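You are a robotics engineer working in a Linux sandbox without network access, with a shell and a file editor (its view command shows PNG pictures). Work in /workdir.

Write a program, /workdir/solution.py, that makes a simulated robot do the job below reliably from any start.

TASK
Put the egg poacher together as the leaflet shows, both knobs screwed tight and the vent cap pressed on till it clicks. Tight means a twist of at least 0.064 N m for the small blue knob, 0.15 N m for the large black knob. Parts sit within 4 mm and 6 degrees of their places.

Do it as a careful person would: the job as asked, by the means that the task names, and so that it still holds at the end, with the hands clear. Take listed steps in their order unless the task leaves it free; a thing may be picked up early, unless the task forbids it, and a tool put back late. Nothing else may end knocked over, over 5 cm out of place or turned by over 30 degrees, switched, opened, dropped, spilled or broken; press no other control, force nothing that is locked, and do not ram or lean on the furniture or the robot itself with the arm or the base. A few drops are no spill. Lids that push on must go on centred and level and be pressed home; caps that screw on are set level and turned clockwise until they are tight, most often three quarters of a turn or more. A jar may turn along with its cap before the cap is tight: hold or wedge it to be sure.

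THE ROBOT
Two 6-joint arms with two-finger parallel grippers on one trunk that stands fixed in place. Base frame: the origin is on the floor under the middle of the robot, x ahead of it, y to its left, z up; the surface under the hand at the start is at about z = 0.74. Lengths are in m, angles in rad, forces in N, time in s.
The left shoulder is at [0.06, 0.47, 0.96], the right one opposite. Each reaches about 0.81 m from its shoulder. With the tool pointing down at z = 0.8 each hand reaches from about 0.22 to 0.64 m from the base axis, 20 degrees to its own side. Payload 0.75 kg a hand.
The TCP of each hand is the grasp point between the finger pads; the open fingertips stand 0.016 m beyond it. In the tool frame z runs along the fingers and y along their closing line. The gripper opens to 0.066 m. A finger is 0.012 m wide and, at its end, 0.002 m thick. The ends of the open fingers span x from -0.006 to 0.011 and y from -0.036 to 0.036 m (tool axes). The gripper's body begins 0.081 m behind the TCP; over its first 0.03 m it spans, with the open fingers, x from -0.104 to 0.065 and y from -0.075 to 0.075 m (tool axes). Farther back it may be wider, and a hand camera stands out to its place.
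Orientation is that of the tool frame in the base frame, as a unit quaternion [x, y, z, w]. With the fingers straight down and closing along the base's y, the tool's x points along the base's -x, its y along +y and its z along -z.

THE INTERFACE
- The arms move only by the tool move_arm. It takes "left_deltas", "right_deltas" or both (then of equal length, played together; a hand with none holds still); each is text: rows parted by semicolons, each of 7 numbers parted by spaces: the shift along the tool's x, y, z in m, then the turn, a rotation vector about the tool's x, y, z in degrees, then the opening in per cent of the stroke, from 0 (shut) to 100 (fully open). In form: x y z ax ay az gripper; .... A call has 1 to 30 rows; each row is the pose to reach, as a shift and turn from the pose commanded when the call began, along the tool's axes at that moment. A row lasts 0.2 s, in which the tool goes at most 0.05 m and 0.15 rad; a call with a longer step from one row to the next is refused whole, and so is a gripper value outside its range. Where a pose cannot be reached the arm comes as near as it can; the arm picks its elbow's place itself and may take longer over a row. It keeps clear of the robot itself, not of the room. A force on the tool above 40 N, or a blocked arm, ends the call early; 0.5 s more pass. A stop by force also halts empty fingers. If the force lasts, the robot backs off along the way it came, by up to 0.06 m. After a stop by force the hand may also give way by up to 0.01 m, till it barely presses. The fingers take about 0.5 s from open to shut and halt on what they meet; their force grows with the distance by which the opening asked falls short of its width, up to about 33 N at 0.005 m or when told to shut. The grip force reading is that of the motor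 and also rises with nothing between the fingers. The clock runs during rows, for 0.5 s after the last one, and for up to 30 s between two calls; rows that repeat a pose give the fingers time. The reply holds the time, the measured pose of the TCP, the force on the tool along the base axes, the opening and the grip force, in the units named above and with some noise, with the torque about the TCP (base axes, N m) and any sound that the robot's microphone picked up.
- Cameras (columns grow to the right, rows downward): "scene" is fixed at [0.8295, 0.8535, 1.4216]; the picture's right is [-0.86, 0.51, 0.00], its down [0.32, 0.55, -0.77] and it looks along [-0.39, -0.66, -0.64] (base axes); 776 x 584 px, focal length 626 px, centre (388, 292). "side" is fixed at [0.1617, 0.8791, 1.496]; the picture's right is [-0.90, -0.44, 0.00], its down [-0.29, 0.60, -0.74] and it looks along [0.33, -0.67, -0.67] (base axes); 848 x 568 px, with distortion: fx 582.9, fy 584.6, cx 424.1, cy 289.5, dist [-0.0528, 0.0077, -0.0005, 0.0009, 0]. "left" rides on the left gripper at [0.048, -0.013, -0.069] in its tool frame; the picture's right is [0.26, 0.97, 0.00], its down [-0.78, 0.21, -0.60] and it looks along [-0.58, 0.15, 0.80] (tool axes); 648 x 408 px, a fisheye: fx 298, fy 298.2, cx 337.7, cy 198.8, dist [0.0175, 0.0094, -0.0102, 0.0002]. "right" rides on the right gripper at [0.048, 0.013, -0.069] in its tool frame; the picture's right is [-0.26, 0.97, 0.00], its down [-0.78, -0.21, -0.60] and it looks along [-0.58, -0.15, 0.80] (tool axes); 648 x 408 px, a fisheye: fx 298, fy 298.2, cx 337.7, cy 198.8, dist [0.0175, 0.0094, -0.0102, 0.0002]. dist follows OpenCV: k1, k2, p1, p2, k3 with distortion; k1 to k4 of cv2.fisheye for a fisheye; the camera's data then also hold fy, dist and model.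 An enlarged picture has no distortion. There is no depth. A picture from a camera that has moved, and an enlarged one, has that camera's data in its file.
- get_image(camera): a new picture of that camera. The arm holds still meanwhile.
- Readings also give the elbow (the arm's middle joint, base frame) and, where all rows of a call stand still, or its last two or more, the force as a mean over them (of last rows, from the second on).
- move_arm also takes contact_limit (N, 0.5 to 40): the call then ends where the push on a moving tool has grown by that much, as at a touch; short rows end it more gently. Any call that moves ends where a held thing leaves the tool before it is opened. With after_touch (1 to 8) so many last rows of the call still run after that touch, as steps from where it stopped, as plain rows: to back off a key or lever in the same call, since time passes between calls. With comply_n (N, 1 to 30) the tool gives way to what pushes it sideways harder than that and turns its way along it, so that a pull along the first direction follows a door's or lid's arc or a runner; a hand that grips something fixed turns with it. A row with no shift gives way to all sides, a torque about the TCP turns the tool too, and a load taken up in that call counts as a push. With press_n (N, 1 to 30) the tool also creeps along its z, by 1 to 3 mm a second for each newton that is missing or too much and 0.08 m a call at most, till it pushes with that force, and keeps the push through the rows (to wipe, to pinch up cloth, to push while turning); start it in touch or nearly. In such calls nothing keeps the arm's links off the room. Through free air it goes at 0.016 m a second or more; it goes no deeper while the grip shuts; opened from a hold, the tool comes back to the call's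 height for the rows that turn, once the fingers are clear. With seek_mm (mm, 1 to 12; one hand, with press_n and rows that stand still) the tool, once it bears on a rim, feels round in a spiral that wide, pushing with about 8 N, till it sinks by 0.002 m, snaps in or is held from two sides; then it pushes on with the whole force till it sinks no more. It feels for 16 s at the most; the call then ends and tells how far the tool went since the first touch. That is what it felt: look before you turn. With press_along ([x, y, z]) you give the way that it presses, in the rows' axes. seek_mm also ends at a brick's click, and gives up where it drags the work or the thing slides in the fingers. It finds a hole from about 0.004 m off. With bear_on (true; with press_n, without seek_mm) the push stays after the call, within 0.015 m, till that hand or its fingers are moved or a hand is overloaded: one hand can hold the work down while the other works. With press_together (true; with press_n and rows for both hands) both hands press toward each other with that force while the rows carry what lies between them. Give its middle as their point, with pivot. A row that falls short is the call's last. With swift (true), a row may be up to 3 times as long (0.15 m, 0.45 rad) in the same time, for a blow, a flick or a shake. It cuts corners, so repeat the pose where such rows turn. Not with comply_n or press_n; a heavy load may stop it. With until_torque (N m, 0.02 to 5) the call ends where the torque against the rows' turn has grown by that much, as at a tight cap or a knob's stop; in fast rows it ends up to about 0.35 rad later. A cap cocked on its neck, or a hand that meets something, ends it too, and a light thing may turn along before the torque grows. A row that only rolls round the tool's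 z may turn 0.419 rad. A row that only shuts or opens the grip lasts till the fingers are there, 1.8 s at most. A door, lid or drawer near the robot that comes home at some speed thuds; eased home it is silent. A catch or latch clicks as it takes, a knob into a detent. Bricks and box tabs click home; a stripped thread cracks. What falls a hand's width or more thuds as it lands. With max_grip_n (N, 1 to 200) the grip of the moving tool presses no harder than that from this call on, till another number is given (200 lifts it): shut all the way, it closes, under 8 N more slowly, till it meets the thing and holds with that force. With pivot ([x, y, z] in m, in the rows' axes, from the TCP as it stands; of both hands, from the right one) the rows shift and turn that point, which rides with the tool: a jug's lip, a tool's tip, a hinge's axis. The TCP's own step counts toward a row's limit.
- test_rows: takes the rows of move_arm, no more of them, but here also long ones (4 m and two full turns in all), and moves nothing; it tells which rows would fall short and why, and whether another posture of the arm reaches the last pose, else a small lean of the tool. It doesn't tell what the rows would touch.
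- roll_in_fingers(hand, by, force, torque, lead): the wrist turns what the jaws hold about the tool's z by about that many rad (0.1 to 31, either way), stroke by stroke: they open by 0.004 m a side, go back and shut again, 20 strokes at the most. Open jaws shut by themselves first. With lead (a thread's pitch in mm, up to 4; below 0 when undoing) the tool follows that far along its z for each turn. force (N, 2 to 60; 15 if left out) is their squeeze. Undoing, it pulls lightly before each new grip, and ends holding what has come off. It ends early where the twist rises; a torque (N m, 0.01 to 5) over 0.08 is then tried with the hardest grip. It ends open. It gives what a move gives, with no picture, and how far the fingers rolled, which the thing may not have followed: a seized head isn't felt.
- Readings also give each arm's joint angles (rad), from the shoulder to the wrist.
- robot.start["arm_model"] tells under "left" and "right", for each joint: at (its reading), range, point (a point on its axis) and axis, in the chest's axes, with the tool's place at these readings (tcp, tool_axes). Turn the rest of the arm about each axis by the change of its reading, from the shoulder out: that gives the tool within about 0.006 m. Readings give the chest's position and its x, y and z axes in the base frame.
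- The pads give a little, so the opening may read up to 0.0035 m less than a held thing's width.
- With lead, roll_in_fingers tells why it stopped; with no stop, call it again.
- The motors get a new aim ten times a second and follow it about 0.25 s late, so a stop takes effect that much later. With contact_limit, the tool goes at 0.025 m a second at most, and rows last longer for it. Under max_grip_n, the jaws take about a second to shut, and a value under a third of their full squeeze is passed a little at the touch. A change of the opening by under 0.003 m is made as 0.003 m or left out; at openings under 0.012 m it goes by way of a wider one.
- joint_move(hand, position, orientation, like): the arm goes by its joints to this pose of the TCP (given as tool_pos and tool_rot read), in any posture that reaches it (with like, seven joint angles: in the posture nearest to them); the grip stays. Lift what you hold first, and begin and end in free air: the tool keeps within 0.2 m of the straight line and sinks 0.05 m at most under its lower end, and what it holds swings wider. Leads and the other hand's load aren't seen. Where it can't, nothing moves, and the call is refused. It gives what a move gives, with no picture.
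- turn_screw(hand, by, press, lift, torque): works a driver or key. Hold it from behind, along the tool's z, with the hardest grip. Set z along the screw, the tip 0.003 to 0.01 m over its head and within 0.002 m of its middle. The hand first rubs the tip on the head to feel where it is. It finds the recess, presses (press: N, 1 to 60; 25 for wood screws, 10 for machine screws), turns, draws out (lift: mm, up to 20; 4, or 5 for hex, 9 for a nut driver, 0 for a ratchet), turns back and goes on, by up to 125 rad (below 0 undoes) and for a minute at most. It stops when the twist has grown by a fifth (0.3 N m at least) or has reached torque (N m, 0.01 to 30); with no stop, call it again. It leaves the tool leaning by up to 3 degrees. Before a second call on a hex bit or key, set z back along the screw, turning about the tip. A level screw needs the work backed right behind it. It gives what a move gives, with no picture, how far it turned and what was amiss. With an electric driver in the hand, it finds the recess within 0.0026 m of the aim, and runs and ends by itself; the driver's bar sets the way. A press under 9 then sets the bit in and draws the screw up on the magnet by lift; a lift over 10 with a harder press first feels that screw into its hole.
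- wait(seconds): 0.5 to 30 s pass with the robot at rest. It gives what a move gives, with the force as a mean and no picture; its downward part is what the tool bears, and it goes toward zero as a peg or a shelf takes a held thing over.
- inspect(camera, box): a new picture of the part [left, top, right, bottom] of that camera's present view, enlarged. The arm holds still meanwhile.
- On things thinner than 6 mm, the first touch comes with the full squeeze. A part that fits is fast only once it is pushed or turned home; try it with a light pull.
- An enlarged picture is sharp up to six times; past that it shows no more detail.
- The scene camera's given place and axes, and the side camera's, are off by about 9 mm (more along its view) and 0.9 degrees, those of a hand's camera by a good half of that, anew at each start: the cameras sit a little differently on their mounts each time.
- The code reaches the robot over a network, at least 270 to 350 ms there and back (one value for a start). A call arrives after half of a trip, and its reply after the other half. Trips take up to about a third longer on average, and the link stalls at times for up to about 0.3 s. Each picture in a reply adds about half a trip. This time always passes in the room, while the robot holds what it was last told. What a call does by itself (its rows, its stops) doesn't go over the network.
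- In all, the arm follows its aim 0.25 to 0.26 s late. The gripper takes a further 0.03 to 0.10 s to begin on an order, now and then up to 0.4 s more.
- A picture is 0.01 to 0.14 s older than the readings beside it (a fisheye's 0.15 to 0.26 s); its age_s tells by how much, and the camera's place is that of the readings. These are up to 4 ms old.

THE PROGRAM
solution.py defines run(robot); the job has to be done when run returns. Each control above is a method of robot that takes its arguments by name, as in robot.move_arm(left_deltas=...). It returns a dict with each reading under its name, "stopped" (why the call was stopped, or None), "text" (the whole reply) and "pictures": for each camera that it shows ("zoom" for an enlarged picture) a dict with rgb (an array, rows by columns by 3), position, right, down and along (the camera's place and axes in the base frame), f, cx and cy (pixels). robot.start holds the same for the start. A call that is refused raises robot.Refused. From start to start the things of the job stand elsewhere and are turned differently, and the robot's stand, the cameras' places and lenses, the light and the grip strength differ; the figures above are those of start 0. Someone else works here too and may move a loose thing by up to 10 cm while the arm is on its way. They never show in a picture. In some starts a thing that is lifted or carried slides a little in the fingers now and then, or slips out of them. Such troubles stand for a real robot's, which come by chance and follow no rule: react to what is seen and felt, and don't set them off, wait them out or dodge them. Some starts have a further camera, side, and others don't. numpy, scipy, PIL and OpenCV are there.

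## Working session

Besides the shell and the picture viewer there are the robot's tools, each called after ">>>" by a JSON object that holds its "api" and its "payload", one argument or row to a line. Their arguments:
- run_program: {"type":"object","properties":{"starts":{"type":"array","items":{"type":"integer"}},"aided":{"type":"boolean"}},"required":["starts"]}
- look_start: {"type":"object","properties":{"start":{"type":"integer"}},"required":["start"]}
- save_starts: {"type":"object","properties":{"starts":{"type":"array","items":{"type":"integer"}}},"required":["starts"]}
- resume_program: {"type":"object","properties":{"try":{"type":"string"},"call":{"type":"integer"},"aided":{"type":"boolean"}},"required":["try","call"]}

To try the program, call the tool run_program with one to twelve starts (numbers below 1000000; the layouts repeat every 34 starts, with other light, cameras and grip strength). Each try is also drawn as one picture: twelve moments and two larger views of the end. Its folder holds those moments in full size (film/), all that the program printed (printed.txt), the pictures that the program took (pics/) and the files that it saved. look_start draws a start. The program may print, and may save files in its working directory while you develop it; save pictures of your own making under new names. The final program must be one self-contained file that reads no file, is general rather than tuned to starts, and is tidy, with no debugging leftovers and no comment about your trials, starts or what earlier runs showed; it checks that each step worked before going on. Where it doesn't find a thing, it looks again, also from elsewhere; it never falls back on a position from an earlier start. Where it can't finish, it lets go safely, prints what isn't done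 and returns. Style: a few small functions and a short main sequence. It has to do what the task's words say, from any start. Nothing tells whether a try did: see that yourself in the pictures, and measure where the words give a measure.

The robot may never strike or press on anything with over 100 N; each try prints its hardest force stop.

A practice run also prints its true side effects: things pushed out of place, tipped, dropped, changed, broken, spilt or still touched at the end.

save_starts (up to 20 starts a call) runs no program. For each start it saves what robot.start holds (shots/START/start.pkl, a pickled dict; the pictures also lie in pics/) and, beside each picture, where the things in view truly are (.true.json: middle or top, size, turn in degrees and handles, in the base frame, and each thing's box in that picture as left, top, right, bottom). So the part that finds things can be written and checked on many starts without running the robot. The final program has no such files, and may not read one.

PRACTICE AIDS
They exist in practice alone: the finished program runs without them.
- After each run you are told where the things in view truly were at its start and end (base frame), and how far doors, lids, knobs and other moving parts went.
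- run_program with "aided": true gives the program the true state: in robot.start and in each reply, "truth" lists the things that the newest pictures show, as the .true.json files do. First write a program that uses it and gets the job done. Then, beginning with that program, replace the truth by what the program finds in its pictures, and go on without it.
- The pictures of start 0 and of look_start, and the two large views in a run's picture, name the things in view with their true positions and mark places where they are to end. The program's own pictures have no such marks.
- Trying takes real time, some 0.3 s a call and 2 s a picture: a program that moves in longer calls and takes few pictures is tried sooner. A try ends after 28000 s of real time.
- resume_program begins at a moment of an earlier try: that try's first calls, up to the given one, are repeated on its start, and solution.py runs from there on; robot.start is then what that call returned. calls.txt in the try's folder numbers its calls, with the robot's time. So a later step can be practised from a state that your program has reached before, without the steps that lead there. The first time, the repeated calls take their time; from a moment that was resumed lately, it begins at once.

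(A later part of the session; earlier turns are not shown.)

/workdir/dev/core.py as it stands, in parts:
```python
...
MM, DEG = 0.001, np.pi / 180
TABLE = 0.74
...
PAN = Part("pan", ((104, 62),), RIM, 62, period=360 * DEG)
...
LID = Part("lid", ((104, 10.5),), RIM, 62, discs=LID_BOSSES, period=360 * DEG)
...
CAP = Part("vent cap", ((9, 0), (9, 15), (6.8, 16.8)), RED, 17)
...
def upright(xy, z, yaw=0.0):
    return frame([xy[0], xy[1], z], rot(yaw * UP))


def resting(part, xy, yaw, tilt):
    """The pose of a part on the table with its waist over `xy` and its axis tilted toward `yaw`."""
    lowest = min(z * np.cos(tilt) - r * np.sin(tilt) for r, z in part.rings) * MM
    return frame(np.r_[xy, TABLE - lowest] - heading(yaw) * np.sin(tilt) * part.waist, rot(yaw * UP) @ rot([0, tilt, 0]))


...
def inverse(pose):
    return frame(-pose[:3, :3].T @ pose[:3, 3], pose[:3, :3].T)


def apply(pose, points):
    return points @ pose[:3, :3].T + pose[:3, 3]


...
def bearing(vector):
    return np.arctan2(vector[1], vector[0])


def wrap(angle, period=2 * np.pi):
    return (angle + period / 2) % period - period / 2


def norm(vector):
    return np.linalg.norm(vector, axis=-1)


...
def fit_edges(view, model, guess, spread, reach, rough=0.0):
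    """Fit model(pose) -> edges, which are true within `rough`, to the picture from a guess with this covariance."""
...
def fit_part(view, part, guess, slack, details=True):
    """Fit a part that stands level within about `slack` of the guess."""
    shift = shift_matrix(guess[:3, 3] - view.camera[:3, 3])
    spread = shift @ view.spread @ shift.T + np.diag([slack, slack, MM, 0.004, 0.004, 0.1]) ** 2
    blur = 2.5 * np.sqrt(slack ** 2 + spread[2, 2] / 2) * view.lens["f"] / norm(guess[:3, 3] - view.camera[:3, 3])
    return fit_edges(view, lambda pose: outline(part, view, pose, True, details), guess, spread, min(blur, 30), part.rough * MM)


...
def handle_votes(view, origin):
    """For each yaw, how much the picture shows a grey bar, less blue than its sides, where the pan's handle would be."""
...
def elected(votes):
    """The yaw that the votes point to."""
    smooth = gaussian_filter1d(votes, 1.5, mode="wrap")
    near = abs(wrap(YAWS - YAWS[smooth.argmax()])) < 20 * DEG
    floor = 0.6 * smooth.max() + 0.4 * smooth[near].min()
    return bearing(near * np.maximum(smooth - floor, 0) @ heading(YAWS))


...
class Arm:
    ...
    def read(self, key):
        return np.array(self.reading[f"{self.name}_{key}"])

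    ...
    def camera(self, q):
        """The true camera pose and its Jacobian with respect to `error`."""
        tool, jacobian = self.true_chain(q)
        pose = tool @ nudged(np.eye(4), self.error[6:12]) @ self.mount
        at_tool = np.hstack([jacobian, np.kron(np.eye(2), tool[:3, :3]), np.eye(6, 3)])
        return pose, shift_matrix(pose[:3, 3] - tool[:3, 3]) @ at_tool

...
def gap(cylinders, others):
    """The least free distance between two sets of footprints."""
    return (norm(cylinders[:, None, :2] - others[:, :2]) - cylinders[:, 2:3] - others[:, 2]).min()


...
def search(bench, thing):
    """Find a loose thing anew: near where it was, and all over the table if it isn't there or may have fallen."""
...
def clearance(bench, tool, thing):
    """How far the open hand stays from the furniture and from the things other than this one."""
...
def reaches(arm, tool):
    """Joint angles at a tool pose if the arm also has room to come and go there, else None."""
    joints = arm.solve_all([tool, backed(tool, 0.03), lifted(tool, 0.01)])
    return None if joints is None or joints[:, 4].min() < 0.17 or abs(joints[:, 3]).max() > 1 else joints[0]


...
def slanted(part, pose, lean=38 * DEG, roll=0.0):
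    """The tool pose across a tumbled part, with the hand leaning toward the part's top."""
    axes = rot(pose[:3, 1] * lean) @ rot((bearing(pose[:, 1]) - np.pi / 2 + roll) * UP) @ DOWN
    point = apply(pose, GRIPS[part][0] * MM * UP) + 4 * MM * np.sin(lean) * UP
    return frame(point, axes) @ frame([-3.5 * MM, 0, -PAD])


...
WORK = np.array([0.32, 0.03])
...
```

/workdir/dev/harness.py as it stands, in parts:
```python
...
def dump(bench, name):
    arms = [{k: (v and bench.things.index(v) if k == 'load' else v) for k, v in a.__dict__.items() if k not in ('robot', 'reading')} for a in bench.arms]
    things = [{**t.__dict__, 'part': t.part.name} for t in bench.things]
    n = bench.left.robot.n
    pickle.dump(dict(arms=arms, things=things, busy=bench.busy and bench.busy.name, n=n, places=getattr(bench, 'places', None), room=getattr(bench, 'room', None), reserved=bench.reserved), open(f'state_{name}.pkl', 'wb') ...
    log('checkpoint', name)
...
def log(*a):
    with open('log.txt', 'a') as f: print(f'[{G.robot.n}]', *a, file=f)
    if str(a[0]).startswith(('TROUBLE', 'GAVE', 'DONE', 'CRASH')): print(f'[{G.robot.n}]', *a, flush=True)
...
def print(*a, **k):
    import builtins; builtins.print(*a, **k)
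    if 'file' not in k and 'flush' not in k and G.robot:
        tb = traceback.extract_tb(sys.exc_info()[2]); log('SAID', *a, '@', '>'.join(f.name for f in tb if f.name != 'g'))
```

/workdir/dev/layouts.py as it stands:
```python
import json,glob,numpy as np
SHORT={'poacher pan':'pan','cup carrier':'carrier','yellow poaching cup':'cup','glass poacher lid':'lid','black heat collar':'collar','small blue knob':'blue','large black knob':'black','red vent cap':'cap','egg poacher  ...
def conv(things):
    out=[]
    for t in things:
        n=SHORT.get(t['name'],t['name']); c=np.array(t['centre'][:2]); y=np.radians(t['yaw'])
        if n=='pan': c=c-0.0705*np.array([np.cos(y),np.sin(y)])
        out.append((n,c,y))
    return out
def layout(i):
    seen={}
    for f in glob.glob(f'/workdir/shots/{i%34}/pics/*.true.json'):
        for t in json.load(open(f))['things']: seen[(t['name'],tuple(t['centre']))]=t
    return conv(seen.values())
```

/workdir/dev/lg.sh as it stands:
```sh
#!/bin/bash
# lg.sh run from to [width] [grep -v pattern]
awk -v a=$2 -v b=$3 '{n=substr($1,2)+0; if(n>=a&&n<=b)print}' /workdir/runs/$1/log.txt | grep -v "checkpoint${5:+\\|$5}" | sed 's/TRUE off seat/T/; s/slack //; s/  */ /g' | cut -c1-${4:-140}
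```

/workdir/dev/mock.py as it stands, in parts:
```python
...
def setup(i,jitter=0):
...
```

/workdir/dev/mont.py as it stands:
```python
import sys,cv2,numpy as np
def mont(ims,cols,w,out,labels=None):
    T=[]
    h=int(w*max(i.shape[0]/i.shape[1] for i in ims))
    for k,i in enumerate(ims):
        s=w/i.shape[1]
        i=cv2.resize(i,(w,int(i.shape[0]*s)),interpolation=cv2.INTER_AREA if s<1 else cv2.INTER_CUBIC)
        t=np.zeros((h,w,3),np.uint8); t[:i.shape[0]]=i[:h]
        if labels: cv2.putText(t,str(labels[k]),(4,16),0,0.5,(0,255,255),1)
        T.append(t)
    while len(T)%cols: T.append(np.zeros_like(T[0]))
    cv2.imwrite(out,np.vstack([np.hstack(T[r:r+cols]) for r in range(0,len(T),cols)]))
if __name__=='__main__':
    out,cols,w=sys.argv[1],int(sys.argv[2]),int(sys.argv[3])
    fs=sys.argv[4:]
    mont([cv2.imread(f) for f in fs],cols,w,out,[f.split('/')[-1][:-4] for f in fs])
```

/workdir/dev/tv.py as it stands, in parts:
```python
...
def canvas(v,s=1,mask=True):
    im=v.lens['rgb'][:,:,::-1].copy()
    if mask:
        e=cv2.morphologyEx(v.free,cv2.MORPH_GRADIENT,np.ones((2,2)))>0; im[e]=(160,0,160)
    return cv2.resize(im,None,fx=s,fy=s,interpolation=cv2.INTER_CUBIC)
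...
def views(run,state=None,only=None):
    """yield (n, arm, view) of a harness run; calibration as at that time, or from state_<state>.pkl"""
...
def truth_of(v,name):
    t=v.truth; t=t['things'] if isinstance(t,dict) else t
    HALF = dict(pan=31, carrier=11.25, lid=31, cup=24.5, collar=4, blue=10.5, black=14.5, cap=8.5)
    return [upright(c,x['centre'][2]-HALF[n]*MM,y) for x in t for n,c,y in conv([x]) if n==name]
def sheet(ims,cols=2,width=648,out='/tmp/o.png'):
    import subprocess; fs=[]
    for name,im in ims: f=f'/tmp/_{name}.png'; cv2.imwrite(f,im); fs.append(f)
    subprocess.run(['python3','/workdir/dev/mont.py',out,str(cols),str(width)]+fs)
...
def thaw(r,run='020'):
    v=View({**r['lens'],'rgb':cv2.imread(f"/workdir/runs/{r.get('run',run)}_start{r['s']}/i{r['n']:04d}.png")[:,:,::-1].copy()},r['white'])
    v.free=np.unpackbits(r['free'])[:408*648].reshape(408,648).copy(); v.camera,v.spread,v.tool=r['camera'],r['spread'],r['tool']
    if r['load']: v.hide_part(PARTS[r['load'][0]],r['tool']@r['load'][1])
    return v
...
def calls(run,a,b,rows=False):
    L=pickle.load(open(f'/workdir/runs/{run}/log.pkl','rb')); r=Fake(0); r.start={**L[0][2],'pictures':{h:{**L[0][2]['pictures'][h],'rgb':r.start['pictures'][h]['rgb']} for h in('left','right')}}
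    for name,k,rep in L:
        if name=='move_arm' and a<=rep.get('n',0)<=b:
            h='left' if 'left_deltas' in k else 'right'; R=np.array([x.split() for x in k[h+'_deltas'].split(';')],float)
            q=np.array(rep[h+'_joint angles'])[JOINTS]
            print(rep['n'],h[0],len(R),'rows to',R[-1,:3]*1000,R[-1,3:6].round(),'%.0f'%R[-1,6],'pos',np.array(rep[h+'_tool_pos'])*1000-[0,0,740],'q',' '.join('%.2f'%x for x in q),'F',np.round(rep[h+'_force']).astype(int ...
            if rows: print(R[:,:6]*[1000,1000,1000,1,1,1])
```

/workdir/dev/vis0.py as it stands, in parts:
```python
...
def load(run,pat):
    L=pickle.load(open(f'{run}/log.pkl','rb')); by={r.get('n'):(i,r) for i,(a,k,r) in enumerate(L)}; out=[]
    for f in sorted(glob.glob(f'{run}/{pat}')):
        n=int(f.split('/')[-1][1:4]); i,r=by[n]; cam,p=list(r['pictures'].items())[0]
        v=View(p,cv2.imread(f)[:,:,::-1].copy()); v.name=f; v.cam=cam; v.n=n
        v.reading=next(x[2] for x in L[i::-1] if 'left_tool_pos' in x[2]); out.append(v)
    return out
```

```bash
cd /workdir; export OMP_NUM_THREADS=1; cat > /tmp/a.py <<'E'
import sys; sys.path.insert(0,'/workdir/dev')
import core; from mock import *
b=setup(155%34)
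t=b[CAP]; t.pose=resting(CAP,(.363,-.391),np.pi,np.pi/2)
for o in b.things: print(o.part.name,o.xy*1000,'%.0f'%(1000*gap(t.footprint,o.footprint)))
for att in [()] + [(lean * DEG, roll) for lean in (0, 15, -15, 30, -30) for roll in (0, np.pi)]:
    tool=slanted(CAP,t.pose,*att); print(np.degrees(att),'%.0f'%(1000*clearance(b,tool,t)),reaches(b.right,tool))
E
python3 /tmp/a.py
```

```text
pan [495.2  72.4] 367
carrier [315. 353.] 639
cup [519. 485.] 844
cup [484. 296.] 652
cup [629. 330.] 722
cup [620. 219.] 615
lid [ 563. -164.] 185
collar [ 366. -360.] -3
blue knob [275.  49.] 430
black knob [ 374. -292.] 73
vent cap [ 370.5 -391. ] -18
[] -3 None
[0. 0.] -4 None
[  0. 180.] -4 [0.3 0.4 2.2 0.  0.5 0.3]
[15.  0.] -4 None
[ 15. 180.] -4 [ 0.3  0.3  2.4 -0.5  0.2  0.7]
[-15.   0.] -6 None
[-15. 180.] -6 [0.2 0.5 2.  0.1 0.9 0.2]
[30.  0.] -4 None
[ 30. 180.] -4 None
[-30.   0.] -8 None
[-30. 180.] -8 [0.2 0.7 1.8 0.1 1.2 0.1]
```

```bash
cd /workdir; export OMP_NUM_THREADS=1; for x in "020_start129 470 479" "021_start164 371 380" "021_start144 401 410"; do set -- $x; python3 /tmp/cy.py $1 $2 $3 | sed 's/\.0//g; s/move_arm//' | cut -c1-130; python3 -c "
import sys; sys.path.insert(0,'/workdir/dev')
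from tv import *
calls('$1',$2,$3)" | sed 's/  */ /g'; done
```

```text
470  pan -25 car 1 cups [0, 1, 1, 1] t[0, 0, 0, 0] z[0, 1, 0, 0] lid 0 t2 z6 xy[0.9 3.2]
471  pan -25 car 1 cups [0, 1, 1, 1] t[0, 0, 0, 0] z[0, 0, 0, 0] lid 1 t0 z0 xy[-1.1  0.2]
472  pan -24 car 1 cups [0, 0, 1, -1] t[0, 0, 0, 0] z[0, 0, 0, 0] lid -4 t0 z0 xy[0.4 0.3]
473  pan -24 car -1 cups [1, 9, -1, -1] t[0, 2, 0, 0] z[0, 1, 0, 0] lid 3 t0 z0 xy[ 0.4 -0.7]
474  pan -25 car 0 cups [1, 11, -1, -1] t[0, 0, 0, 0] z[0, 0, 0, 0] lid 4 t0 z0 xy[-1.1 -0.8]
475  pan -25 car 0 cups [1, 10, -1, -1] t[0, 0, 0, 0] z[0, 0, 0, 0] lid 4 t0 z0 xy[1.9 0.2]
476  pan -26 car 1 cups [3, 2, 3, 0] t[0, 0, 0, 0] z[0, 0, 0, 0] lid -22 t0 z0 xy[-0.6  1.1]
470 r 4 rows to [-2.1 1.8 3.9] [-0. -0. -0.] 0 pos [319.3 20.6 123.3] q 1.11 0.81 0.97 -0.06 1.35 -0.85 F [ 0 0 -6] 
471 r 4 rows to [ 3.6 6.3 26.7] [-3. 2. -0.] 0 pos [317.5 17.8 117.8] q 1.11 0.82 0.97 -0.06 1.36 -0.85 F [-5 -9 -2] 
472 r 2 rows to [-0.1 -0.5 3.4] [-0. 0. -0.] 0 pos [318.4 17.6 117.5] q 1.10 0.82 0.97 -0.06 1.36 -0.85 F [ -6 -13 2] 
473 r 30 rows to [0.1 0. 0. ] [-0. 0. 0.] 0 pos [317.3 18.1 118. ] q 1.11 0.82 0.97 -0.06 1.36 -0.86 F [1 2 1] STOP 
474 r 2 rows to [-0.6 0.2 7.4] [-0. 0. 0.] 0 pos [317.7 19.2 117.7] q 1.11 0.82 0.96 -0.06 1.36 -0.85 F [ -4 -10 1] 
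475 r 2 rows to [-1.4 -1.8 -2.8] [ 0. -1. 0.] 0 pos [319.1 19.9 117.8] q 1.10 0.83 0.95 -0.06 1.36 -0.85 F [ 0 -1 3] 
476 r 1 rows to [0. 0. 0.] [0. 0. 0.] 60 pos [318.7 20.5 117.9] q 1.11 0.83 0.95 -0.06 1.36 -0.85 F [ 0 -1 1] 
477 r 6 rows to [ -1. -6.4 -81.2] [ 3. -2. 1.] 60 pos [319.5 24.9 179.6] q 1.11 0.78 0.83 -0.06 1.50 -0.85 F [-1 -4 -5] 
478 r 2 rows to [1. 1.6 5.4] [-2. 2. 0.] 100 pos [319.7 25.2 196.5] q 1.11 0.79 0.76 -0.06 1.57 -0.85 F [ -6 -14 -4] 
371  pan -26 car 5 cups [-6, 1, 0, 0] t[0, 0, 0, 0] z[0, 0, 0, 0] lid 1 t1 z1 xy[1.4 0.1]
372  pan -26 car 5 cups [-6, 1, 0, 0] t[0, 0, 0, 0] z[0, 0, 0, 0] lid 1 t0 z0 xy[ 0.4 -0.9]
374  pan -28 car 5 cups [-4, 0, 12, 1] t[0, 0, 0, 0] z[0, 0, 0, 0] lid 17 t0 z0 xy[1.2 0.9]
375  pan -28 car 5 cups [-4, 0, 12, 1] t[0, 0, 0, 0] z[0, 0, 0, 0] lid 17 t0 z0 xy[ 1.2 -0.1]
377  pan -29 car 6 cups [-7, 2, 17, 6] t[0, 0, 0, 0] z[0, 0, 0, 0] lid 19 t0 z0 xy[ 1.7 -0.2]
371 r 4 rows to [-0. 0.1 4. ] [-0. -0. -0.] 0 pos [318.9 24.3 116.8] q 1.09 0.84 0.94 -0.01 1.36 -1.28 F [ 7 15 -4] 
372 r 4 rows to [ 1.8 7.1 26.5] [-3. 1. -0.] 0 pos [318.6 23.4 115.6] q 1.09 0.84 0.94 -0.01 1.36 -1.28 F [-3 -5 0] 
373 r 2 rows to [-1. -0.3 2.9] [0. 0. 0.] 0 pos [318.6 23.4 115.6] q 1.09 0.84 0.94 -0.01 1.36 -1.28 F [ 0 -1 4] 
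374 r 30 rows to [1.2 0.3 0. ] [-0. 0. 0.] 0 pos [319.8 25.3 115.8] q 1.09 0.84 0.94 -0.01 1.35 -1.28 F [0 0 4] 
375 r 2 rows to [-1.6 -2.6 -0.2] [ 1. -0. -0.] 0 pos [319.7 25. 115.7] q 1.09 0.84 0.94 -0.01 1.35 -1.28 F [0 0 6] 
376 r 2 rows to [-0.1 -0.8 -3.1] [ 0. -0. 0.] 0 pos [319.7 25. 115.8] q 1.09 0.84 0.94 -0.01 1.35 -1.28 F [ -6 -12 -2] 
377 r 1 rows to [0. 0. 0.] [0. 0. 0.] 60 pos [320.8 25.4 116.6] q 1.09 0.84 0.94 -0.01 1.35 -1.28 F [ 0 -1 0] 
378 r 6 rows to [ -1.1 -5.2 -82. ] [ 3. -1. 0.] 60 pos [320.9 27.7 179.7] q 1.09 0.78 0.83 -0.01 1.49 -1.28 F [ 1 0 -4] 
379 r 2 rows to [0.4 1.7 6.7] [-3. 1. -0.] 100 pos [321.2 27.9 197.3] q 1.09 0.78 0.78 -0.01 1.54 -1.28 F [ -6 -11 -3] 
401  pan -33 car 1 cups [0, 0, 2, 1] t[0, 0, 0, 0] z[0, 0, 0, 0] lid 0 t0 z1 xy[-0.9  0.6]
402  pan -33 car 1 cups [-1, 0, 2, 1] t[0, 0, 0, 0] z[0, 0, 0, 0] lid 0 t0 z0 xy[-0.9  0.6]
403  pan -27 car -2 cups [-17, 2, 2, 1] t[0, 0, 0, 0] z[0, 0, 0, 0] lid -34 t2 z3 xy[ 0.8 -2. ]
406  pan -26 car -2 cups [-19, 1, 1, 0] t[0, 0, 0, 0] z[0, 0, 0, 0] lid -36 t0 z0 xy[ 0.4 -0.9]
407  pan -26 car -2 cups [-19, 2, 0, 0] t[0, 0, 0, 0] z[0, 0, 0, 0] lid -36 t0 z0 xy[ 1.4 -0.9]
408  pan -26 car -2 cups [-19, 2, 0, 0] t[0, 0, 0, 0] z[0, 0, 0, 0] lid -36 t0 z0 xy[2.4 0.1]
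401 r 4 rows to [-2.3 0.9 5.5] [-0. 0. 0.] 0 pos [322.4 30.3 119.2] q 1.10 0.88 0.85 -0.03 1.41 -1.03 F [1 2 2] 
402 r 2 rows to [2.3 2.1 5.1] [-1. 1. -0.] 0 pos [322.4 30.3 118.8] q 1.10 0.88 0.86 -0.03 1.41 -1.03 F [2 5 8] 
403 r 30 rows to [1.7 0.7 0. ] [-0. 0. 0.] 0 pos [324.4 28.9 121.3] q 1.09 0.88 0.84 -0.03 1.43 -1.02 F [ 3 4 11] 
404 r 2 rows to [ 0.6 -1.7 -2. ] [ 0. -0. 0.] 0 pos [324.3 28.9 121.3] q 1.09 0.88 0.84 -0.03 1.43 -1.02 F [-6 -9 2] 
405 r 2 rows to [-0.1 -0. 0. ] [-0. 0. -0.] 0 pos [324.3 28.9 121.3] q 1.09 0.88 0.84 -0.03 1.43 -1.02 F [2 3 8] 
406 r 30 rows to [-0.9 1. -0. ] [-0. 0. -0.] 0 pos [322.8 29.2 118.7] q 1.10 0.89 0.84 -0.03 1.43 -1.02 F [-4 -4 1] 
407 r 2 rows to [-0.2 0.2 2.6] [-0. 0. 0.] 0 pos [325. 28.3 118.7] q 1.09 0.89 0.84 -0.03 1.43 -1.02 F [ 4 10 6] STOP 
408 r 2 rows to [ 2.2 -0.5 7.1] [-1. 0. 0.] 0 pos [325.4 28.4 118.7] q 1.09 0.89 0.83 -0.03 1.44 -1.02 F [ -7 -13 -1] 
409 r 1 rows to [0. 0. 0.] [0. 0. 0.] 60 pos [325.3 28.5 118.8] q 1.09 0.89 0.83 -0.03 1.44 -1.02 F [-2 -4 0] 
410 r 6 rows to [ 0.3 -3.4 -82.2] [ 3. -2. 0.] 60 pos [326.7 30. 175.8] q 1.09 0.86 0.69 -0.04 1.59 -1.02 F [ 0 0 -4] 
```

```bash
cd /workdir; export OMP_NUM_THREADS=1; cat > /tmp/a.py <<'E'
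import sys,re; sys.path.insert(0,'/workdir/dev')
from tv import *
from layouts import SHORT as LONG
for run in sorted(glob.glob('/workdir/runs/019_*')+glob.glob('/workdir/runs/02*')):
    txt=open(run+'/log.txt').read()
    m=list(re.finditer(r'\[(\d+)\] OFFERED lid',txt)); e=re.search(r'\[(\d+)\] INSTALLED lid',txt)
    if not m or not e: continue
    a,b=int(m[-1][1]),int(e[1]); L=pickle.load(open(run+'/log.pkl','rb')); o=[]; g=None
    for name,k,rep in L:
        if name=='move_arm' and a<=rep.get('n',0)<=b-3:
            h='left' if 'left_deltas' in k else 'right'; T={LONG.get(t['name']):t for t in rep['truth']}
            if g is None: g=(rep[h+'_grip_force'],rep[h+'_opening']*1000,np.degrees(rep[h+'_joint angles'][6]))
            if 'lid' in T and 'pan' in T:
                rows=k[h+'_deltas'].count(';')+1
                o.append('%s%d/%d%s'%({30:'S',1:'O',2:'b'}.get(rows,''),np.degrees(wrap((T['lid']['yaw']-T['pan']['yaw'])*DEG)).round(),round(T['lid']['centre'][2]*1000-827),'!' if rep['stopped'] else ''))
    print(run[-12:],'%.0fN %.1f q6 %.0f'%g,' '.join(o))
E
python3 /tmp/a.py
```

```text
s/019_start0 33N 13.4 q6 -57 3/10 3/6 3/3 b3/3 S-23/0 b-23/0 b-23/4 O-22/0
/019_start10 29N 13.5 q6 109 3/12 3/7 3/4 b2/2 b1/0 b1/0 S-1/0 b0/0 b0/2 O0/0
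/019_start13 29N 13.5 q6 -98 32/11 32/5 32/3 b32/2 S95/0 b95/0 b91/0 O91/0
s/019_start2 21N 13.5 q6 -70 1/11 1/6 1/1 1/1 b1/0 S1/0 b1/0 b-9/0 O-9/0
/019_start21 27N 13.5 q6 -54 1/12 2/12 b2/7 b2/6 S1/3 b1/3 b1/4 O1/3
020_start105 33N 13.3 q6 -58 1/9 1/5 1/2 1/0 1/0 b1/0 S0/0 b0/0 b0/0 S0/0 b0/0 b0/0 O0/0
020_start109 33N 13.3 q6 -35 -1/14 -2/9 -1/3 -1/0 5/0 b5/0 S-1/0 b-1/0 b-1/0 O-1/0
020_start111 33N 13.6 q6 -57 0/11 -1/9 -1/7 -1/2 b-1/0 b-1/0 S-1/0 b-1/0 b-1/0 O-1/0
020_start114 33N 13.4 q6 -66 0/10 1/4 1/1 1/0 b1/0 S0/0 b0/0 b0/0 O0/0
020_start119 33N 13.4 q6 -64 0/11 0/10 0/7 0/4 b0/0 b0/0 S0/0 b0/0 b0/0 O0/0
020_start128 34N 13.4 q6 10 2/14 1/6 1/5 1/3 b1/0 b1/0 S2/0 b2/0 b2/0 O2/0
020_start129 28N 13.5 q6 -49 0/13 1/9 0/8 0/6 1/0 b-4/0 S3/0! b4/0 b4/0 O-22/0
020_start132 33N 13.3 q6 -32 -2/11 -2/9 -2/6 -2/4 -2/4 b6/0 b6/0 S1/0 b1/0 b1/0 S0/0 b0/0 b0/0 O1/0
020_start133 34N 13.3 q6 -68 -1/12 -1/9 -1/7 -1/4 -1/0 b-1/0 S1/0 b1/0 b1/0 O1/0
021_start140 32N 13.2 q6 -0 1/15 1/13 1/11 1/6 b1/2 b1/0 b1/0 S-1/0 b-1/0 b-1/0 O-1/0
021_start144 33N 13.3 q6 -59 0/11 0/9 0/3 0/1 b0/0 S-34/3 b-34/3 b-34/3 S-36/0 b-36/0! b-36/0 O-36/0
021_start150 33N 13.3 q6 -31 0/10 0/6 0/3 0/0 b-2/0 S9/0 b9/0 b9/0 O9/0
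021_start154 26N 13.6 q6 -59 -1/7 -1/3 -1/1 -1/0 b6/0 S-45/0 b-45/0 b-45/0 O-45/0
021_start160 33N 13.5 q6 -0 0/12 0/7 1/5 0/2 b0/0 b0/0 S0/0 b3/0 b3/2 O3/0
021_start161 33N 13.4 q6 -46 -1/11 -1/8 -1/5 -2/3 3/0 b3/0 S-9/0 b-9/0 b-9/0 O-9/0
021_start164 24N 13.5 q6 -73 1/13 1/9 1/6 1/1 1/0 b1/0 S17/0 b17/0 b17/0 O19/0
021_start165 33N 13.4 q6 -38 0/10 -1/8 -2/5 -2/4 b-2/1 b-2/0 S-10/0 b-10/0 b-10/0 O-10/0
```

```bash
cd /workdir; export OMP_NUM_THREADS=1; python3 /tmp/cy.py 019_start21 100 400 | sed 's/\.0//g; s/move_arm//; s/.*cups.* lid/lid/' | awk '{k=$2" "$3" "$4; if(k!=p)print; p=k}' | head -20;  bash dev/lg.sh 019_start21 100 400 130 " sight\| load\|  bear" | head -30; bash dev/lg.sh 021_start164 196 232 150 " sight"; python3 /tmp/cy.py 021_start164 194 340 | sed 's/\.0//g; s/move_arm//; s/ t\[.*//' | awk '{k=$0; sub(/^[0-9]*/,"",k); sub(/get_image/,"",k); gsub(/ /,"",k); if(k!=p)print; p=k}'
```

```text
lid 1 t1 z18 xy[ 1.  -0.4]
lid 2 t1 z13 xy[1.  0.6]
lid 1 t1 z11 xy[ 0.  -2.4]
lid 1 t0 z12 xy[ 0.  -1.4]
lid 2 t1 z12 xy[2.  2.6]
lid 2 t1 z7 xy[3.  1.6]
lid 2 t1 z6 xy[3.  3.6]
lid 1 t2 z3 xy[2.  1.6]
lid 1 t2 z4 xy[3.  2.6]
lid 1 t2 z3 xy[2.  2.6]
lid 0 t0 z0 xy[ 0.3 -1.4]
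lid 1 t0 z0 xy[-1.7 -1.4]
lid 0 t0 z0 xy[-0.7 -2.4]
lid -9 t0 z0 xy[-0.7 -0.4]
[103] OFFERED lid believed [-0.7 -0.5 9.1] T [ 0. -1.4 12. ] tilt 0 yaw 1
[104] descended bel [1.7 4.2 9.8] T [ 2. 2.6 12. ] tilt 1 yaw 2 F [ 4. 8. -5.] op 13.5
[107] stir 0.004 bel [4.1 4.9 0.5] T [2. 1.6 3. ] tilt 2 yaw 1 F [ -7. -11. -3.] op 13.5
[110] released bel [6.5 6.8 2.4] T [2. 2.6 3. ] tilt 2 yaw 1 F [ 1. 2. -2.] op 39.5
[113] INSTALLED lid T [2. 2.6 3. ] tilt 2 yaw 1 t 200
[125] PICKED right collar lean 0
[135] OFFERED collar believed [ 0.3 -0.5 19.6] T [ 2. -1. 18.] tilt 1
[138] descended bel [0.6 0.4 9.5] T [2. 1. 8.] tilt 1 F [ 8. 16. 2.] op 48.6
[140] stir 0.004 bel [-2.8 -2.6 0.1] T [0. 0. 1.] tilt 1 F [-2. -3. 1.] op 48.6
[143] released bel [-3.2 -3.9 0.7] T [0. 0. 0.] tilt 0 F [-0. -1. -0.] op 65.6
[146] INSTALLED collar T [0. 0. 0.] tilt 0 t 259
[150] TROUBLE at 
[157] TROUBLE at 
[164] GAVE UP the black knob could not be handled
[164] TROUBLE at main>assemble>persist
[167] TROUBLE at 
[187] PICKED right vent cap lean 0
[196] OFFERED vent cap believed [ 0.6 -0.3 12.1] T [1.3 1.7 7. ] tilt 1
[197] descended bel [ 1. 1.1 12.1] T [0.3 2.7 7. ] tilt 1 F [-2. -5. 11.] op 16.7
[199] stir 0.004 bel [-0.6 3.5 11. ] T [-1.7 3.7 6. ] tilt 4 F [-4. -5. 11.] op 16.8
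[202] stir 0.006 bel [-5.4 4.6 6. ] T [-4.3 3.9 3. ] tilt 32 F [ 2. 8. 15.] op 16.7
[208] ! stopped in row 4 (right hand): the force on the tool passed its limit at 40 N (the readings are from after the stop); the 
[210] ! stopped in row 3 (right hand): the force on the tool passed its limit at 42 N (the readings are from after the stop); the 
[211] ! stopped in row 10 (right hand): the force on the tool passed its limit at 45 N (the readings are from after the stop); the
[212] ! stopped in row 9 (right hand): the force on the tool passed its limit at 41 N (the readings are from after the stop); the 
[213] ! stopped in row 10 (right hand): the force on the tool passed its limit at 45 N (the readings are from after the stop); the
[214] ! stopped in row 10 (right hand): the force on the tool passed its limit at 43 N (the readings are from after the stop); the
[214] TROUBLE at 
[220] descended bel [ -8.6 -399.6 -98.8] T [ -5.7 -398.3 -102. ] tilt 83 F [-6. -3. 23.] op 16.6
[222] released bel [ -8.4 -400.7 -98.4] T [ -3.7 -405.3 -104. ] tilt 90 F [-2. -2. 1.] op 42.6
[207] load l cup open 3.0 m 0.84/0.83/0.88/0.90 s 0.63 change [-1.9 0.3 -0.5 0.1 -0.2 -0.2] err [-2.6 0.4 0.8] yaw -1
[207] PICKED left cup lean 1
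[209] load l cup open 3.0 m 0.83/0.83/0.87/0.89 s 0.63 change [ 0. -0. -0.4 0.2 -0. 0. ] err [-2.8 -0.1 -0. ] yaw -0
[213] load l cup open 3.0 m 0.71/0.71/0.73/0.75 s 0.63 change [-0.1 -0.1 0. 0.1 -0.1 -0. ] err [-1.5 -0.9 0.7] yaw -0
[217] OFFERED cup believed [ 0.5 -0.6 31.4] T [ 0.1 9.8 31.2] tilt 1 yaw 0
[226] descended bel [-1.1 -1.6 2. ] T [-0.2 1.2 3.2] tilt 4 yaw -5 F [-4. 2. 9.] op 3.0
[226] DOWN bel [-1.1 -1.6 2. ] T [-0.2 1.2 3.2] tilt 4 yaw -5 F [-4. 2. 9.] op 3.0
[227] bear 2 bel [-1.1 -1.8 2. ] T [-0.2 1.2 3.2] tilt 4 yaw -5 F [ 1. -1. 8.] op 3.0
[228] released bel [-0.9 -1.7 2.1] T [-0.2 1.2 1.2] tilt 0 yaw -5 F [-2. 2. 0.] op 14.1
[231] INSTALLED cup T [-0.2 1.2 1.2] tilt 0 yaw -5 t 512
194 get_image pan -29 car 2 cups []
208  pan -29 car 2 cups [0]
214  pan -26 car 0 cups [0]
220  pan -26 car 1 cups [-1]
221  pan -26 car 2 cups [-2]
222  pan -26 car 3 cups [-3]
223  pan -26 car 4 cups [-4]
224  pan -26 car 5 cups [-5]
246  pan -26 car 5 cups [-5, 1]
249  pan -26 car 5 cups [-5, 0]
250  pan -26 car 5 cups [-5, 1]
281  pan -26 car 5 cups [-6, -5, 1]
282  pan -26 car 5 cups [-5, 1, 1]
285  pan -26 car 5 cups [-5, 1, 0]
286  pan -26 car 5 cups [-5, 1, 1]
296  pan -26 car 5 cups [-5, 1, 0]
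297  pan -26 car 5 cups [-5, 1, 1]
319  pan -26 car 5 cups [-5, 1, 1, 1]
323  pan -26 car 5 cups [-5, 1, -1, 1]
324  pan -26 car 5 cups [-5, 1, 0, 1]
325  pan -26 car 5 cups [-5, 1, -1, 1]
326  pan -26 car 5 cups [-5, 1, 0, 1]
327  pan -26 car 5 cups [-5, 1, -1, 1]
328  pan -26 car 5 cups [-5, 1, 0, 1]
333  pan -26 car 5 cups [-6, 1, -1, 0]
335  pan -26 car 5 cups [-6, 1, 0, 0]
```

```bash
cd /workdir; export OMP_NUM_THREADS=1; python3 - <<'E' | sed 's/  */ /g'
import sys; sys.path.insert(0,'/workdir/dev')
from tv import *
calls('021_start164',207,218)
from layouts import SHORT as LONG
L=pickle.load(open('/workdir/runs/021_start164/log.pkl','rb'))
for name,k,rep in L:
    if 207<=rep.get('n',0)<=218:
        T=[t for t in rep['truth'] if LONG.get(t['name']) in('pan','cup') and norm(conv([t])[0][1]-WORK)<.1]
        print(rep['n'],[(conv([t])[0][1]*1000,round(t['centre'][2]*1000-740),t['yaw'],t['tilt']) for t in T])
E
bash dev/lg.sh 021_start164 208 218 150
```

```text
208 l 24 rows to [-399.9 -59.2 -40.4] [ 2. -0. -6.] 0 pos [408.2 52.9 125.7] q 0.87 0.76 1.05 0.01 1.32 -0.40 F [ 3 -2 3] 
210 l 21 rows to [ 88.7 -89.6 1.8] [ 1. -3. -90.] 0 pos [293. 113.8 108. ] q 0.99 0.39 1.76 -0.00 0.96 1.29 F [ 6 -7 -2] 
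211 l 4 rows to [-2.6 -0.3 0.1] [ 0. -0. 0.] 0 pos [293.2 114.1 108.2] q 0.99 0.39 1.76 -0.00 0.96 1.29 F [ 1 -3 -3] 
212 l 4 rows to [ 0.8 3.5 14.7] [-2. 0. 0.] 0 pos [294.3 113.7 107.3] q 0.99 0.39 1.77 -0.00 0.94 1.29 F [ 0 -1 2] 
214 l 21 rows to [-87.8 -90.7 4.7] [ 0. 2. 89.] 0 pos [403.2 54.3 103.3] q 0.87 0.77 1.10 0.02 1.26 -0.38 F [-7 10 1] 
215 l 4 rows to [ -8. -0. -24.6] [-1. -3. 0.] 0 pos [405.5 50.8 107.2] q 0.88 0.77 1.10 0.01 1.25 -0.38 F [ 7 -8 -2] 
216 l 4 rows to [10.5 -4. 26.9] [ 2. 4. -1.] 0 pos [402.5 53.5 102.5] q 0.88 0.78 1.10 0.02 1.26 -0.38 F [-1 2 0] 
217 l 4 rows to [ -5.8 4.2 -25.5] [-1. -3. -0.] 0 pos [404.1 53.1 105. ] q 0.88 0.77 1.10 0.02 1.26 -0.38 F [ 8 -9 -2] 
218 l 4 rows to [ 5.1 -2.9 26.5] [1. 2. 1.] 0 pos [403.7 54.3 99.6] q 0.87 0.78 1.10 0.01 1.26 -0.39 F [-5 6 1] 
207 [(array([321.3, 31.2]), 31, -29.0, 0)]
208 [(array([321.3, 31.2]), 31, -29.0, 0), (array([378., 48.]), 99, 18.0, 1)]
209 [(array([321.3, 31.2]), 31, -29.0, 0), (array([378., 48.]), 98, 18.0, 1)]
210 [(array([320.3, 30.2]), 31, -29.0, 0), (array([302., 86.]), 81, 108.0, 1)]
211 [(array([320.3, 30.2]), 31, -29.0, 0), (array([302., 86.]), 81, 108.0, 1)]
212 [(array([320.3, 30.2]), 31, -29.0, 0), (array([303., 85.]), 80, 108.0, 1)]
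213 [(array([320.3, 30.2]), 31, -29.0, 0), (array([303., 86.]), 80, 108.0, 1)]
214 [(array([320.6, 19.9]), 31, -26.0, 0), (array([373., 49.]), 77, 19.0, 1)]
215 [(array([320.6, 19.9]), 31, -26.0, 0), (array([375., 45.]), 80, 19.0, 1)]
216 [(array([320.6, 19.9]), 31, -26.0, 0), (array([372., 48.]), 76, 19.0, 1)]
217 [(array([320.6, 19.9]), 31, -26.0, 0), (array([374., 47.]), 78, 19.0, 1)]
218 [(array([320.6, 19.9]), 31, -26.0, 0), (array([373., 49.]), 73, 19.0, 1)]
[209] load l cup open 3.0 m 0.83/0.83/0.87/0.89 s 0.63 change [ 0. -0. -0.4 0.2 -0. 0. ] err [-2.8 -0.1 -0. ] yaw -0
[209] sight l pan 3 True m 0.92 s 0.33 err [-2.6 -0.4 -0.1] yaw -0 votes 0.93
[209] sight l carrier 2 True m 0.56 s 0.35 err [-2.7 -0.5 -0.5] yaw -1 votes 6.40
[213] load l cup open 3.0 m 0.71/0.71/0.73/0.75 s 0.63 change [-0.1 -0.1 0. 0.1 -0.1 -0. ] err [-1.5 -0.9 0.7] yaw -0
[213] sight l pan 3 True m 0.89 s 0.28 err [-2.5 -0.5 0.2] yaw 1 votes 1.35
[213] sight l carrier 2 True m 0.53 s 0.36 err [-1.4 -0.1 0.2] yaw 0 votes 7.37
[217] OFFERED cup believed [ 0.5 -0.6 31.4] T [ 0.1 9.8 31.2] tilt 1 yaw 0
```

```bash
cd /workdir; export OMP_NUM_THREADS=1; grep -h "SKEW" runs/02*/log.txt | sed 's/.*believed \([^ ]*\) true \([^ ]*\).*yaw \([^ ]*\) votes \([^ ]*\).*/\1|\2|\3|\4/' | tr '\n' ' '; echo; cat > /tmp/a.py <<'E'
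import sys; sys.path.insert(0,'/workdir/dev')
from tv import *
ims=[]
for run,ns in (('021_start164',[506,508]),('021_start150',[515]),('021_start140',[881])):
  for n,a,v in views('/workdir/runs/'+run,None,ns):
    im=canvas(v,1,False); p=truth_of(v,'pan')[0]
    ims.append((run[-3:]+str(n),im))
sheet(ims)
E
python3 /tmp/a.py
```

```text
9.8|10|0|0.94 3.1|1|-2|0.94 -1.4|-2|-1|1.40 3.6|5|1|0.95 1.9|3|1|0.84 0.5|0|-1|0.98 3.1|3|-0|0.67 2.0|1|-1|0.72 -2.0|-2|-0|0.95 0.5|1|0|1.65 50.2|-2|0|0.80 49.0|-51|3|0.71 47.1|-99|3|0.71 48.8|-146|1|0.67 48.6|165|3|0.74 48.5|118|3|0.68 49.2|73|2|0.65 49.2|24|2|0.75 47.7|-26|4|0.64 45.7|-74|3|0.68 47.1|-119|3|0.68 -52.7|-166|2|0.62 50.0|-111|1|0.65 49.5|-160|1|0.59 50.0|151|1|0.62 50.8|104|1|0.59 -53.1|53|1|0.62 49.7|107|1|0.59 -51.8|57|1|0.62 51.2|109|1|0.62 -1.1|-1|-0|0.94 4.6|6|2|0.70 -0.7|1|1|0.63 3.0|3|-0|0.29 1.6|0|-2|0.39 -0.8|0|1|2.04 0.8|1|1|0.95 0.8|2|1|1.29 -29.1|-22|5|0.55 5.0|7|3|0.52 0.2|3|3|0.55 -2.3|-2|-0|2.06 0.7|1|1|1.03 -2.4|-3|-1|0.95 1.0|1|0|0.74 0.9|0|-1|1.17 3.4|4|2|0.53 -2.7|-1|2|0.50 0.5|0|-0|1.02 -30.8|-29|1|0.98 -0.5|2|1|0.88 -3.4|-3|1|0.96 0.7|1|-0|1.17 -2.1|-3|-1|1.04 14.1|15|1|0.58 1.6|3|1|0.59 -0.5|-1|-0|0.96 -45.7|-46|0|0.95 -0.1|0|1|0.83 0.1|0|-1|0.96 4.1|5|1|0.94 1.4|3|2|0.88 -1.0|-1|-1|1.54 1.9|2|-0|0.93 15.7|20|5|0.54 1.7|4|3|0.54 -1.2|1|2|1.26 -9.6|-10|-0|0.59 1.7|1|-1|0.58 
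```

View /tmp/o.png

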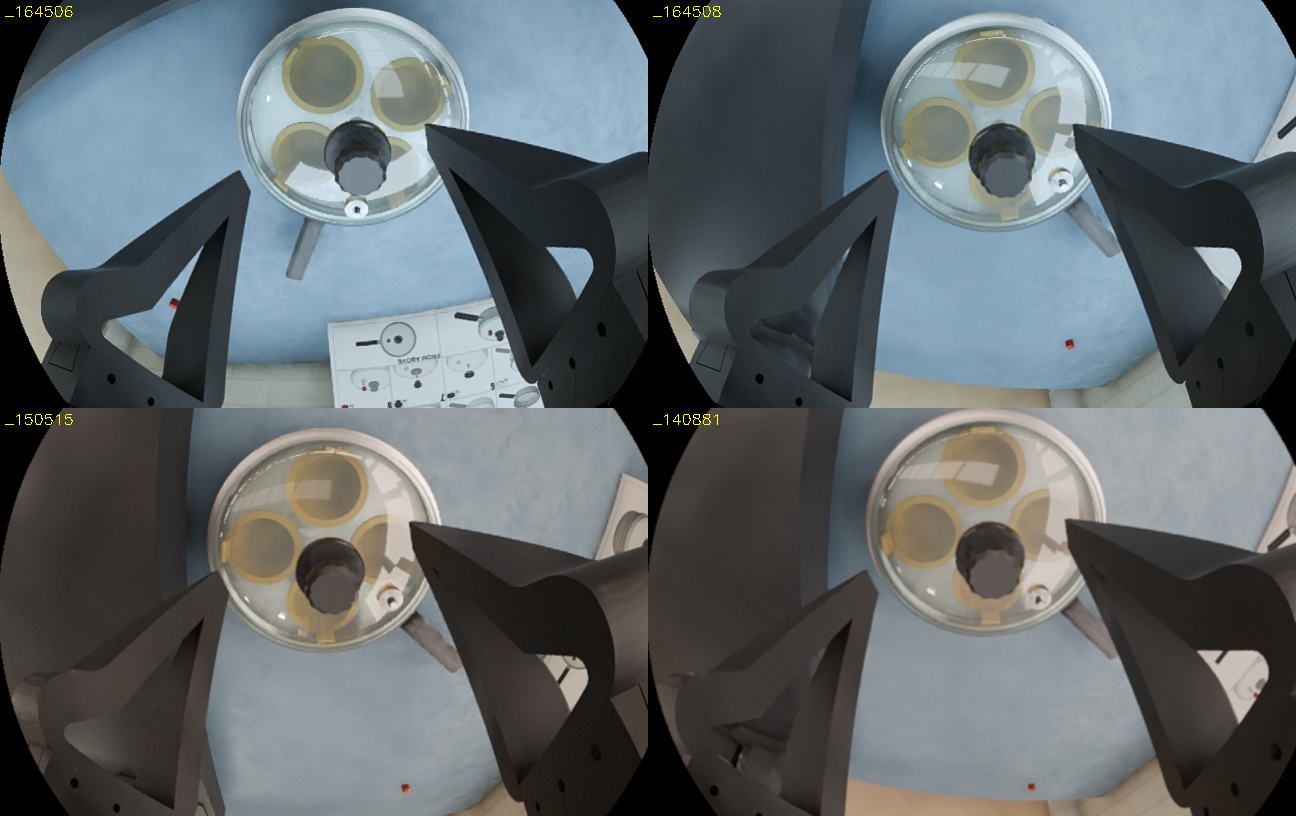

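```bash
cd /workdir; export OMP_NUM_THREADS=1; cat > /tmp/hy.py <<'E'
import sys,re; sys.path.insert(0,'/workdir/dev')
from tv import *
R=pickle.load(open('/tmp/views_020.pkl','rb'))+pickle.load(open('/tmp/views_021.pkl','rb'))
idx={(r.get('run','020'),r['s'],r['n']):r for r in R}
S=[]
for run in sorted(glob.glob('/workdir/runs/02[01]*')):
    s=int(run.split('start')[-1]); k=run.split('/')[-1][:3]
    for m in re.finditer(r'\[(\d+)\] SKEW',open(run+'/log.txt').read()):
        n=int(m[1]); rs=[idx.get((k,s,j)) for j in (n-2,n)]
        if all(rs) and not(s==114 and n>600): S.append(rs)
pickle.dump(S,open('/tmp/skews.pkl','wb')); print(len(S))
E
python3 /tmp/hy.py; cat > /tmp/hy2.py <<'E'
import sys,re; sys.path.insert(0,'/workdir/dev')
from tv import *
S=pickle.load(open('/tmp/skews.pkl','rb')); out=[]
def handle_edges(view,pose,r=11.5,z=40):
    eye=apply(inverse(pose),view.camera[:3,3]); axis=np.array([[x,0,z] for x in range(130,240,4)])*MM
    across=np.cross([1,0,0],eye-axis[0]); across/=norm(across)
    pts=np.vstack([axis+s*r*MM*across for s in (1,-1)]); tan=np.repeat([[1.,0,0],[-1,0,0]],len(axis),0)
    return pts,tan,np.tile(COL,(len(pts),1))
COL=(0.5,-0.3,-0.9,0.2)
for rs in S:
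    votes=0; e=[]; e2=[]; ms=[]
    for r in rs:
        v=thaw(r); pan=r['things']['pan'][0]; lid=r['things']['lid']; on=lid and lid[0][2,3]>TABLE+.03
        part,p=(LID,lid[0]) if on else (PAN,pan)
        f=fit_part(v,part,p,6*MM); o=np.r_[f.xy,f.pose[2,3]-(.056 if on else 0)]; ty=bearing(pan[:,0])
        vo=handle_votes(v,o); votes=votes+vo; y=elected(vo); e.append(np.degrees(wrap(y-ty)))
        g=upright(o,o[2],y); f=fit_edges(v,lambda p:handle_edges(v,p),g,np.diag([1e-4,1e-4,1e-4,1e-4,1e-4,.06])**2,10,.001)
        e2.append(np.degrees(wrap(f.yaw-ty))); ms.append(f.match*10)
    out.append((on,np.degrees(wrap(elected(votes)-ty)),np.mean(e2),*e,*e2))
    print(r['s'],'lid' if on else 'pan',np.array(out[-1][1:]),np.array(ms))
out=np.array(out,float)
for k in (0,1): print(k,out[out[:,0]==k,1:].mean(0),out[out[:,0]==k,1:].std(0))
E
python3 /tmp/hy2.py | awk 'NR%3==0 || /^[01] \[/'
```

```text
51
105 pan [ -0.5  -3.1 -11.6   6.4  -7.2   1.1] [1.7 2.9]
109 pan [  -0.6  -77.  -153.8   -0.2 -153.8   -0.2] [0.  1.9]
111 pan [-156.7   10.3 -139.7  160.3 -139.7  160.3] [0. 0.]
114 lid [ 0.5  2.  -2.   8.5 -0.6  4.6] [2.7 0.3]
119 lid [ 0.8 46.1 84.8 10.  84.8  7.5] [0.  0.1]
128 pan [ 0.8 -0.1 -0.1  3.8 -0.4  0.3] [2.4 4. ]
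129 lid [168.9  47.   85.1  13.1  85.1   8.9] [0.  3.4]
132 pan [-0.2 45.9 87.2  5.  87.2  4.5] [0.  0.3]
133 lid [ 1.7 42.4 79.9  8.4 79.9  5. ] [0.  0.6]
140 lid [163.6  45.8  79.1  12.5  79.1  12.5] [0. 0.]
144 lid [ 1.2  0.4  0.2  5.7 -0.   0.8] [2.7 2.1]
150 pan [ -0.7  89.5 179.2   1.2 179.2  -0.3] [0.  2.2]
154 pan [  -0.3  -75.5 -150.9    0.  -150.9   -0.2] [0. 3.]
160 pan [  -0.6  -75.5 -150.9   -0.  -150.9   -0. ] [0.  3.3]
161 pan [-0.6 -3.2 -9.7  5.1 -7.   0.7] [0.5 3.5]
164 lid [ 1.5  6.  -0.5 12.8 -0.7 12.8] [2.5 0. ]
165 lid [ 0.5  2.6 -0.6  8.4 -1.   6.2] [5.1 0.6]
0 [-29.9 -13.5 -47.1  20.4 -46.   19. ] [58.  56.5 93.1 64.4 93.5 64.7]
1 [31.9 21.2 35.4  9.4 35.5  6.9] [74.  21.4 41.5  4.  41.4  5. ]
```

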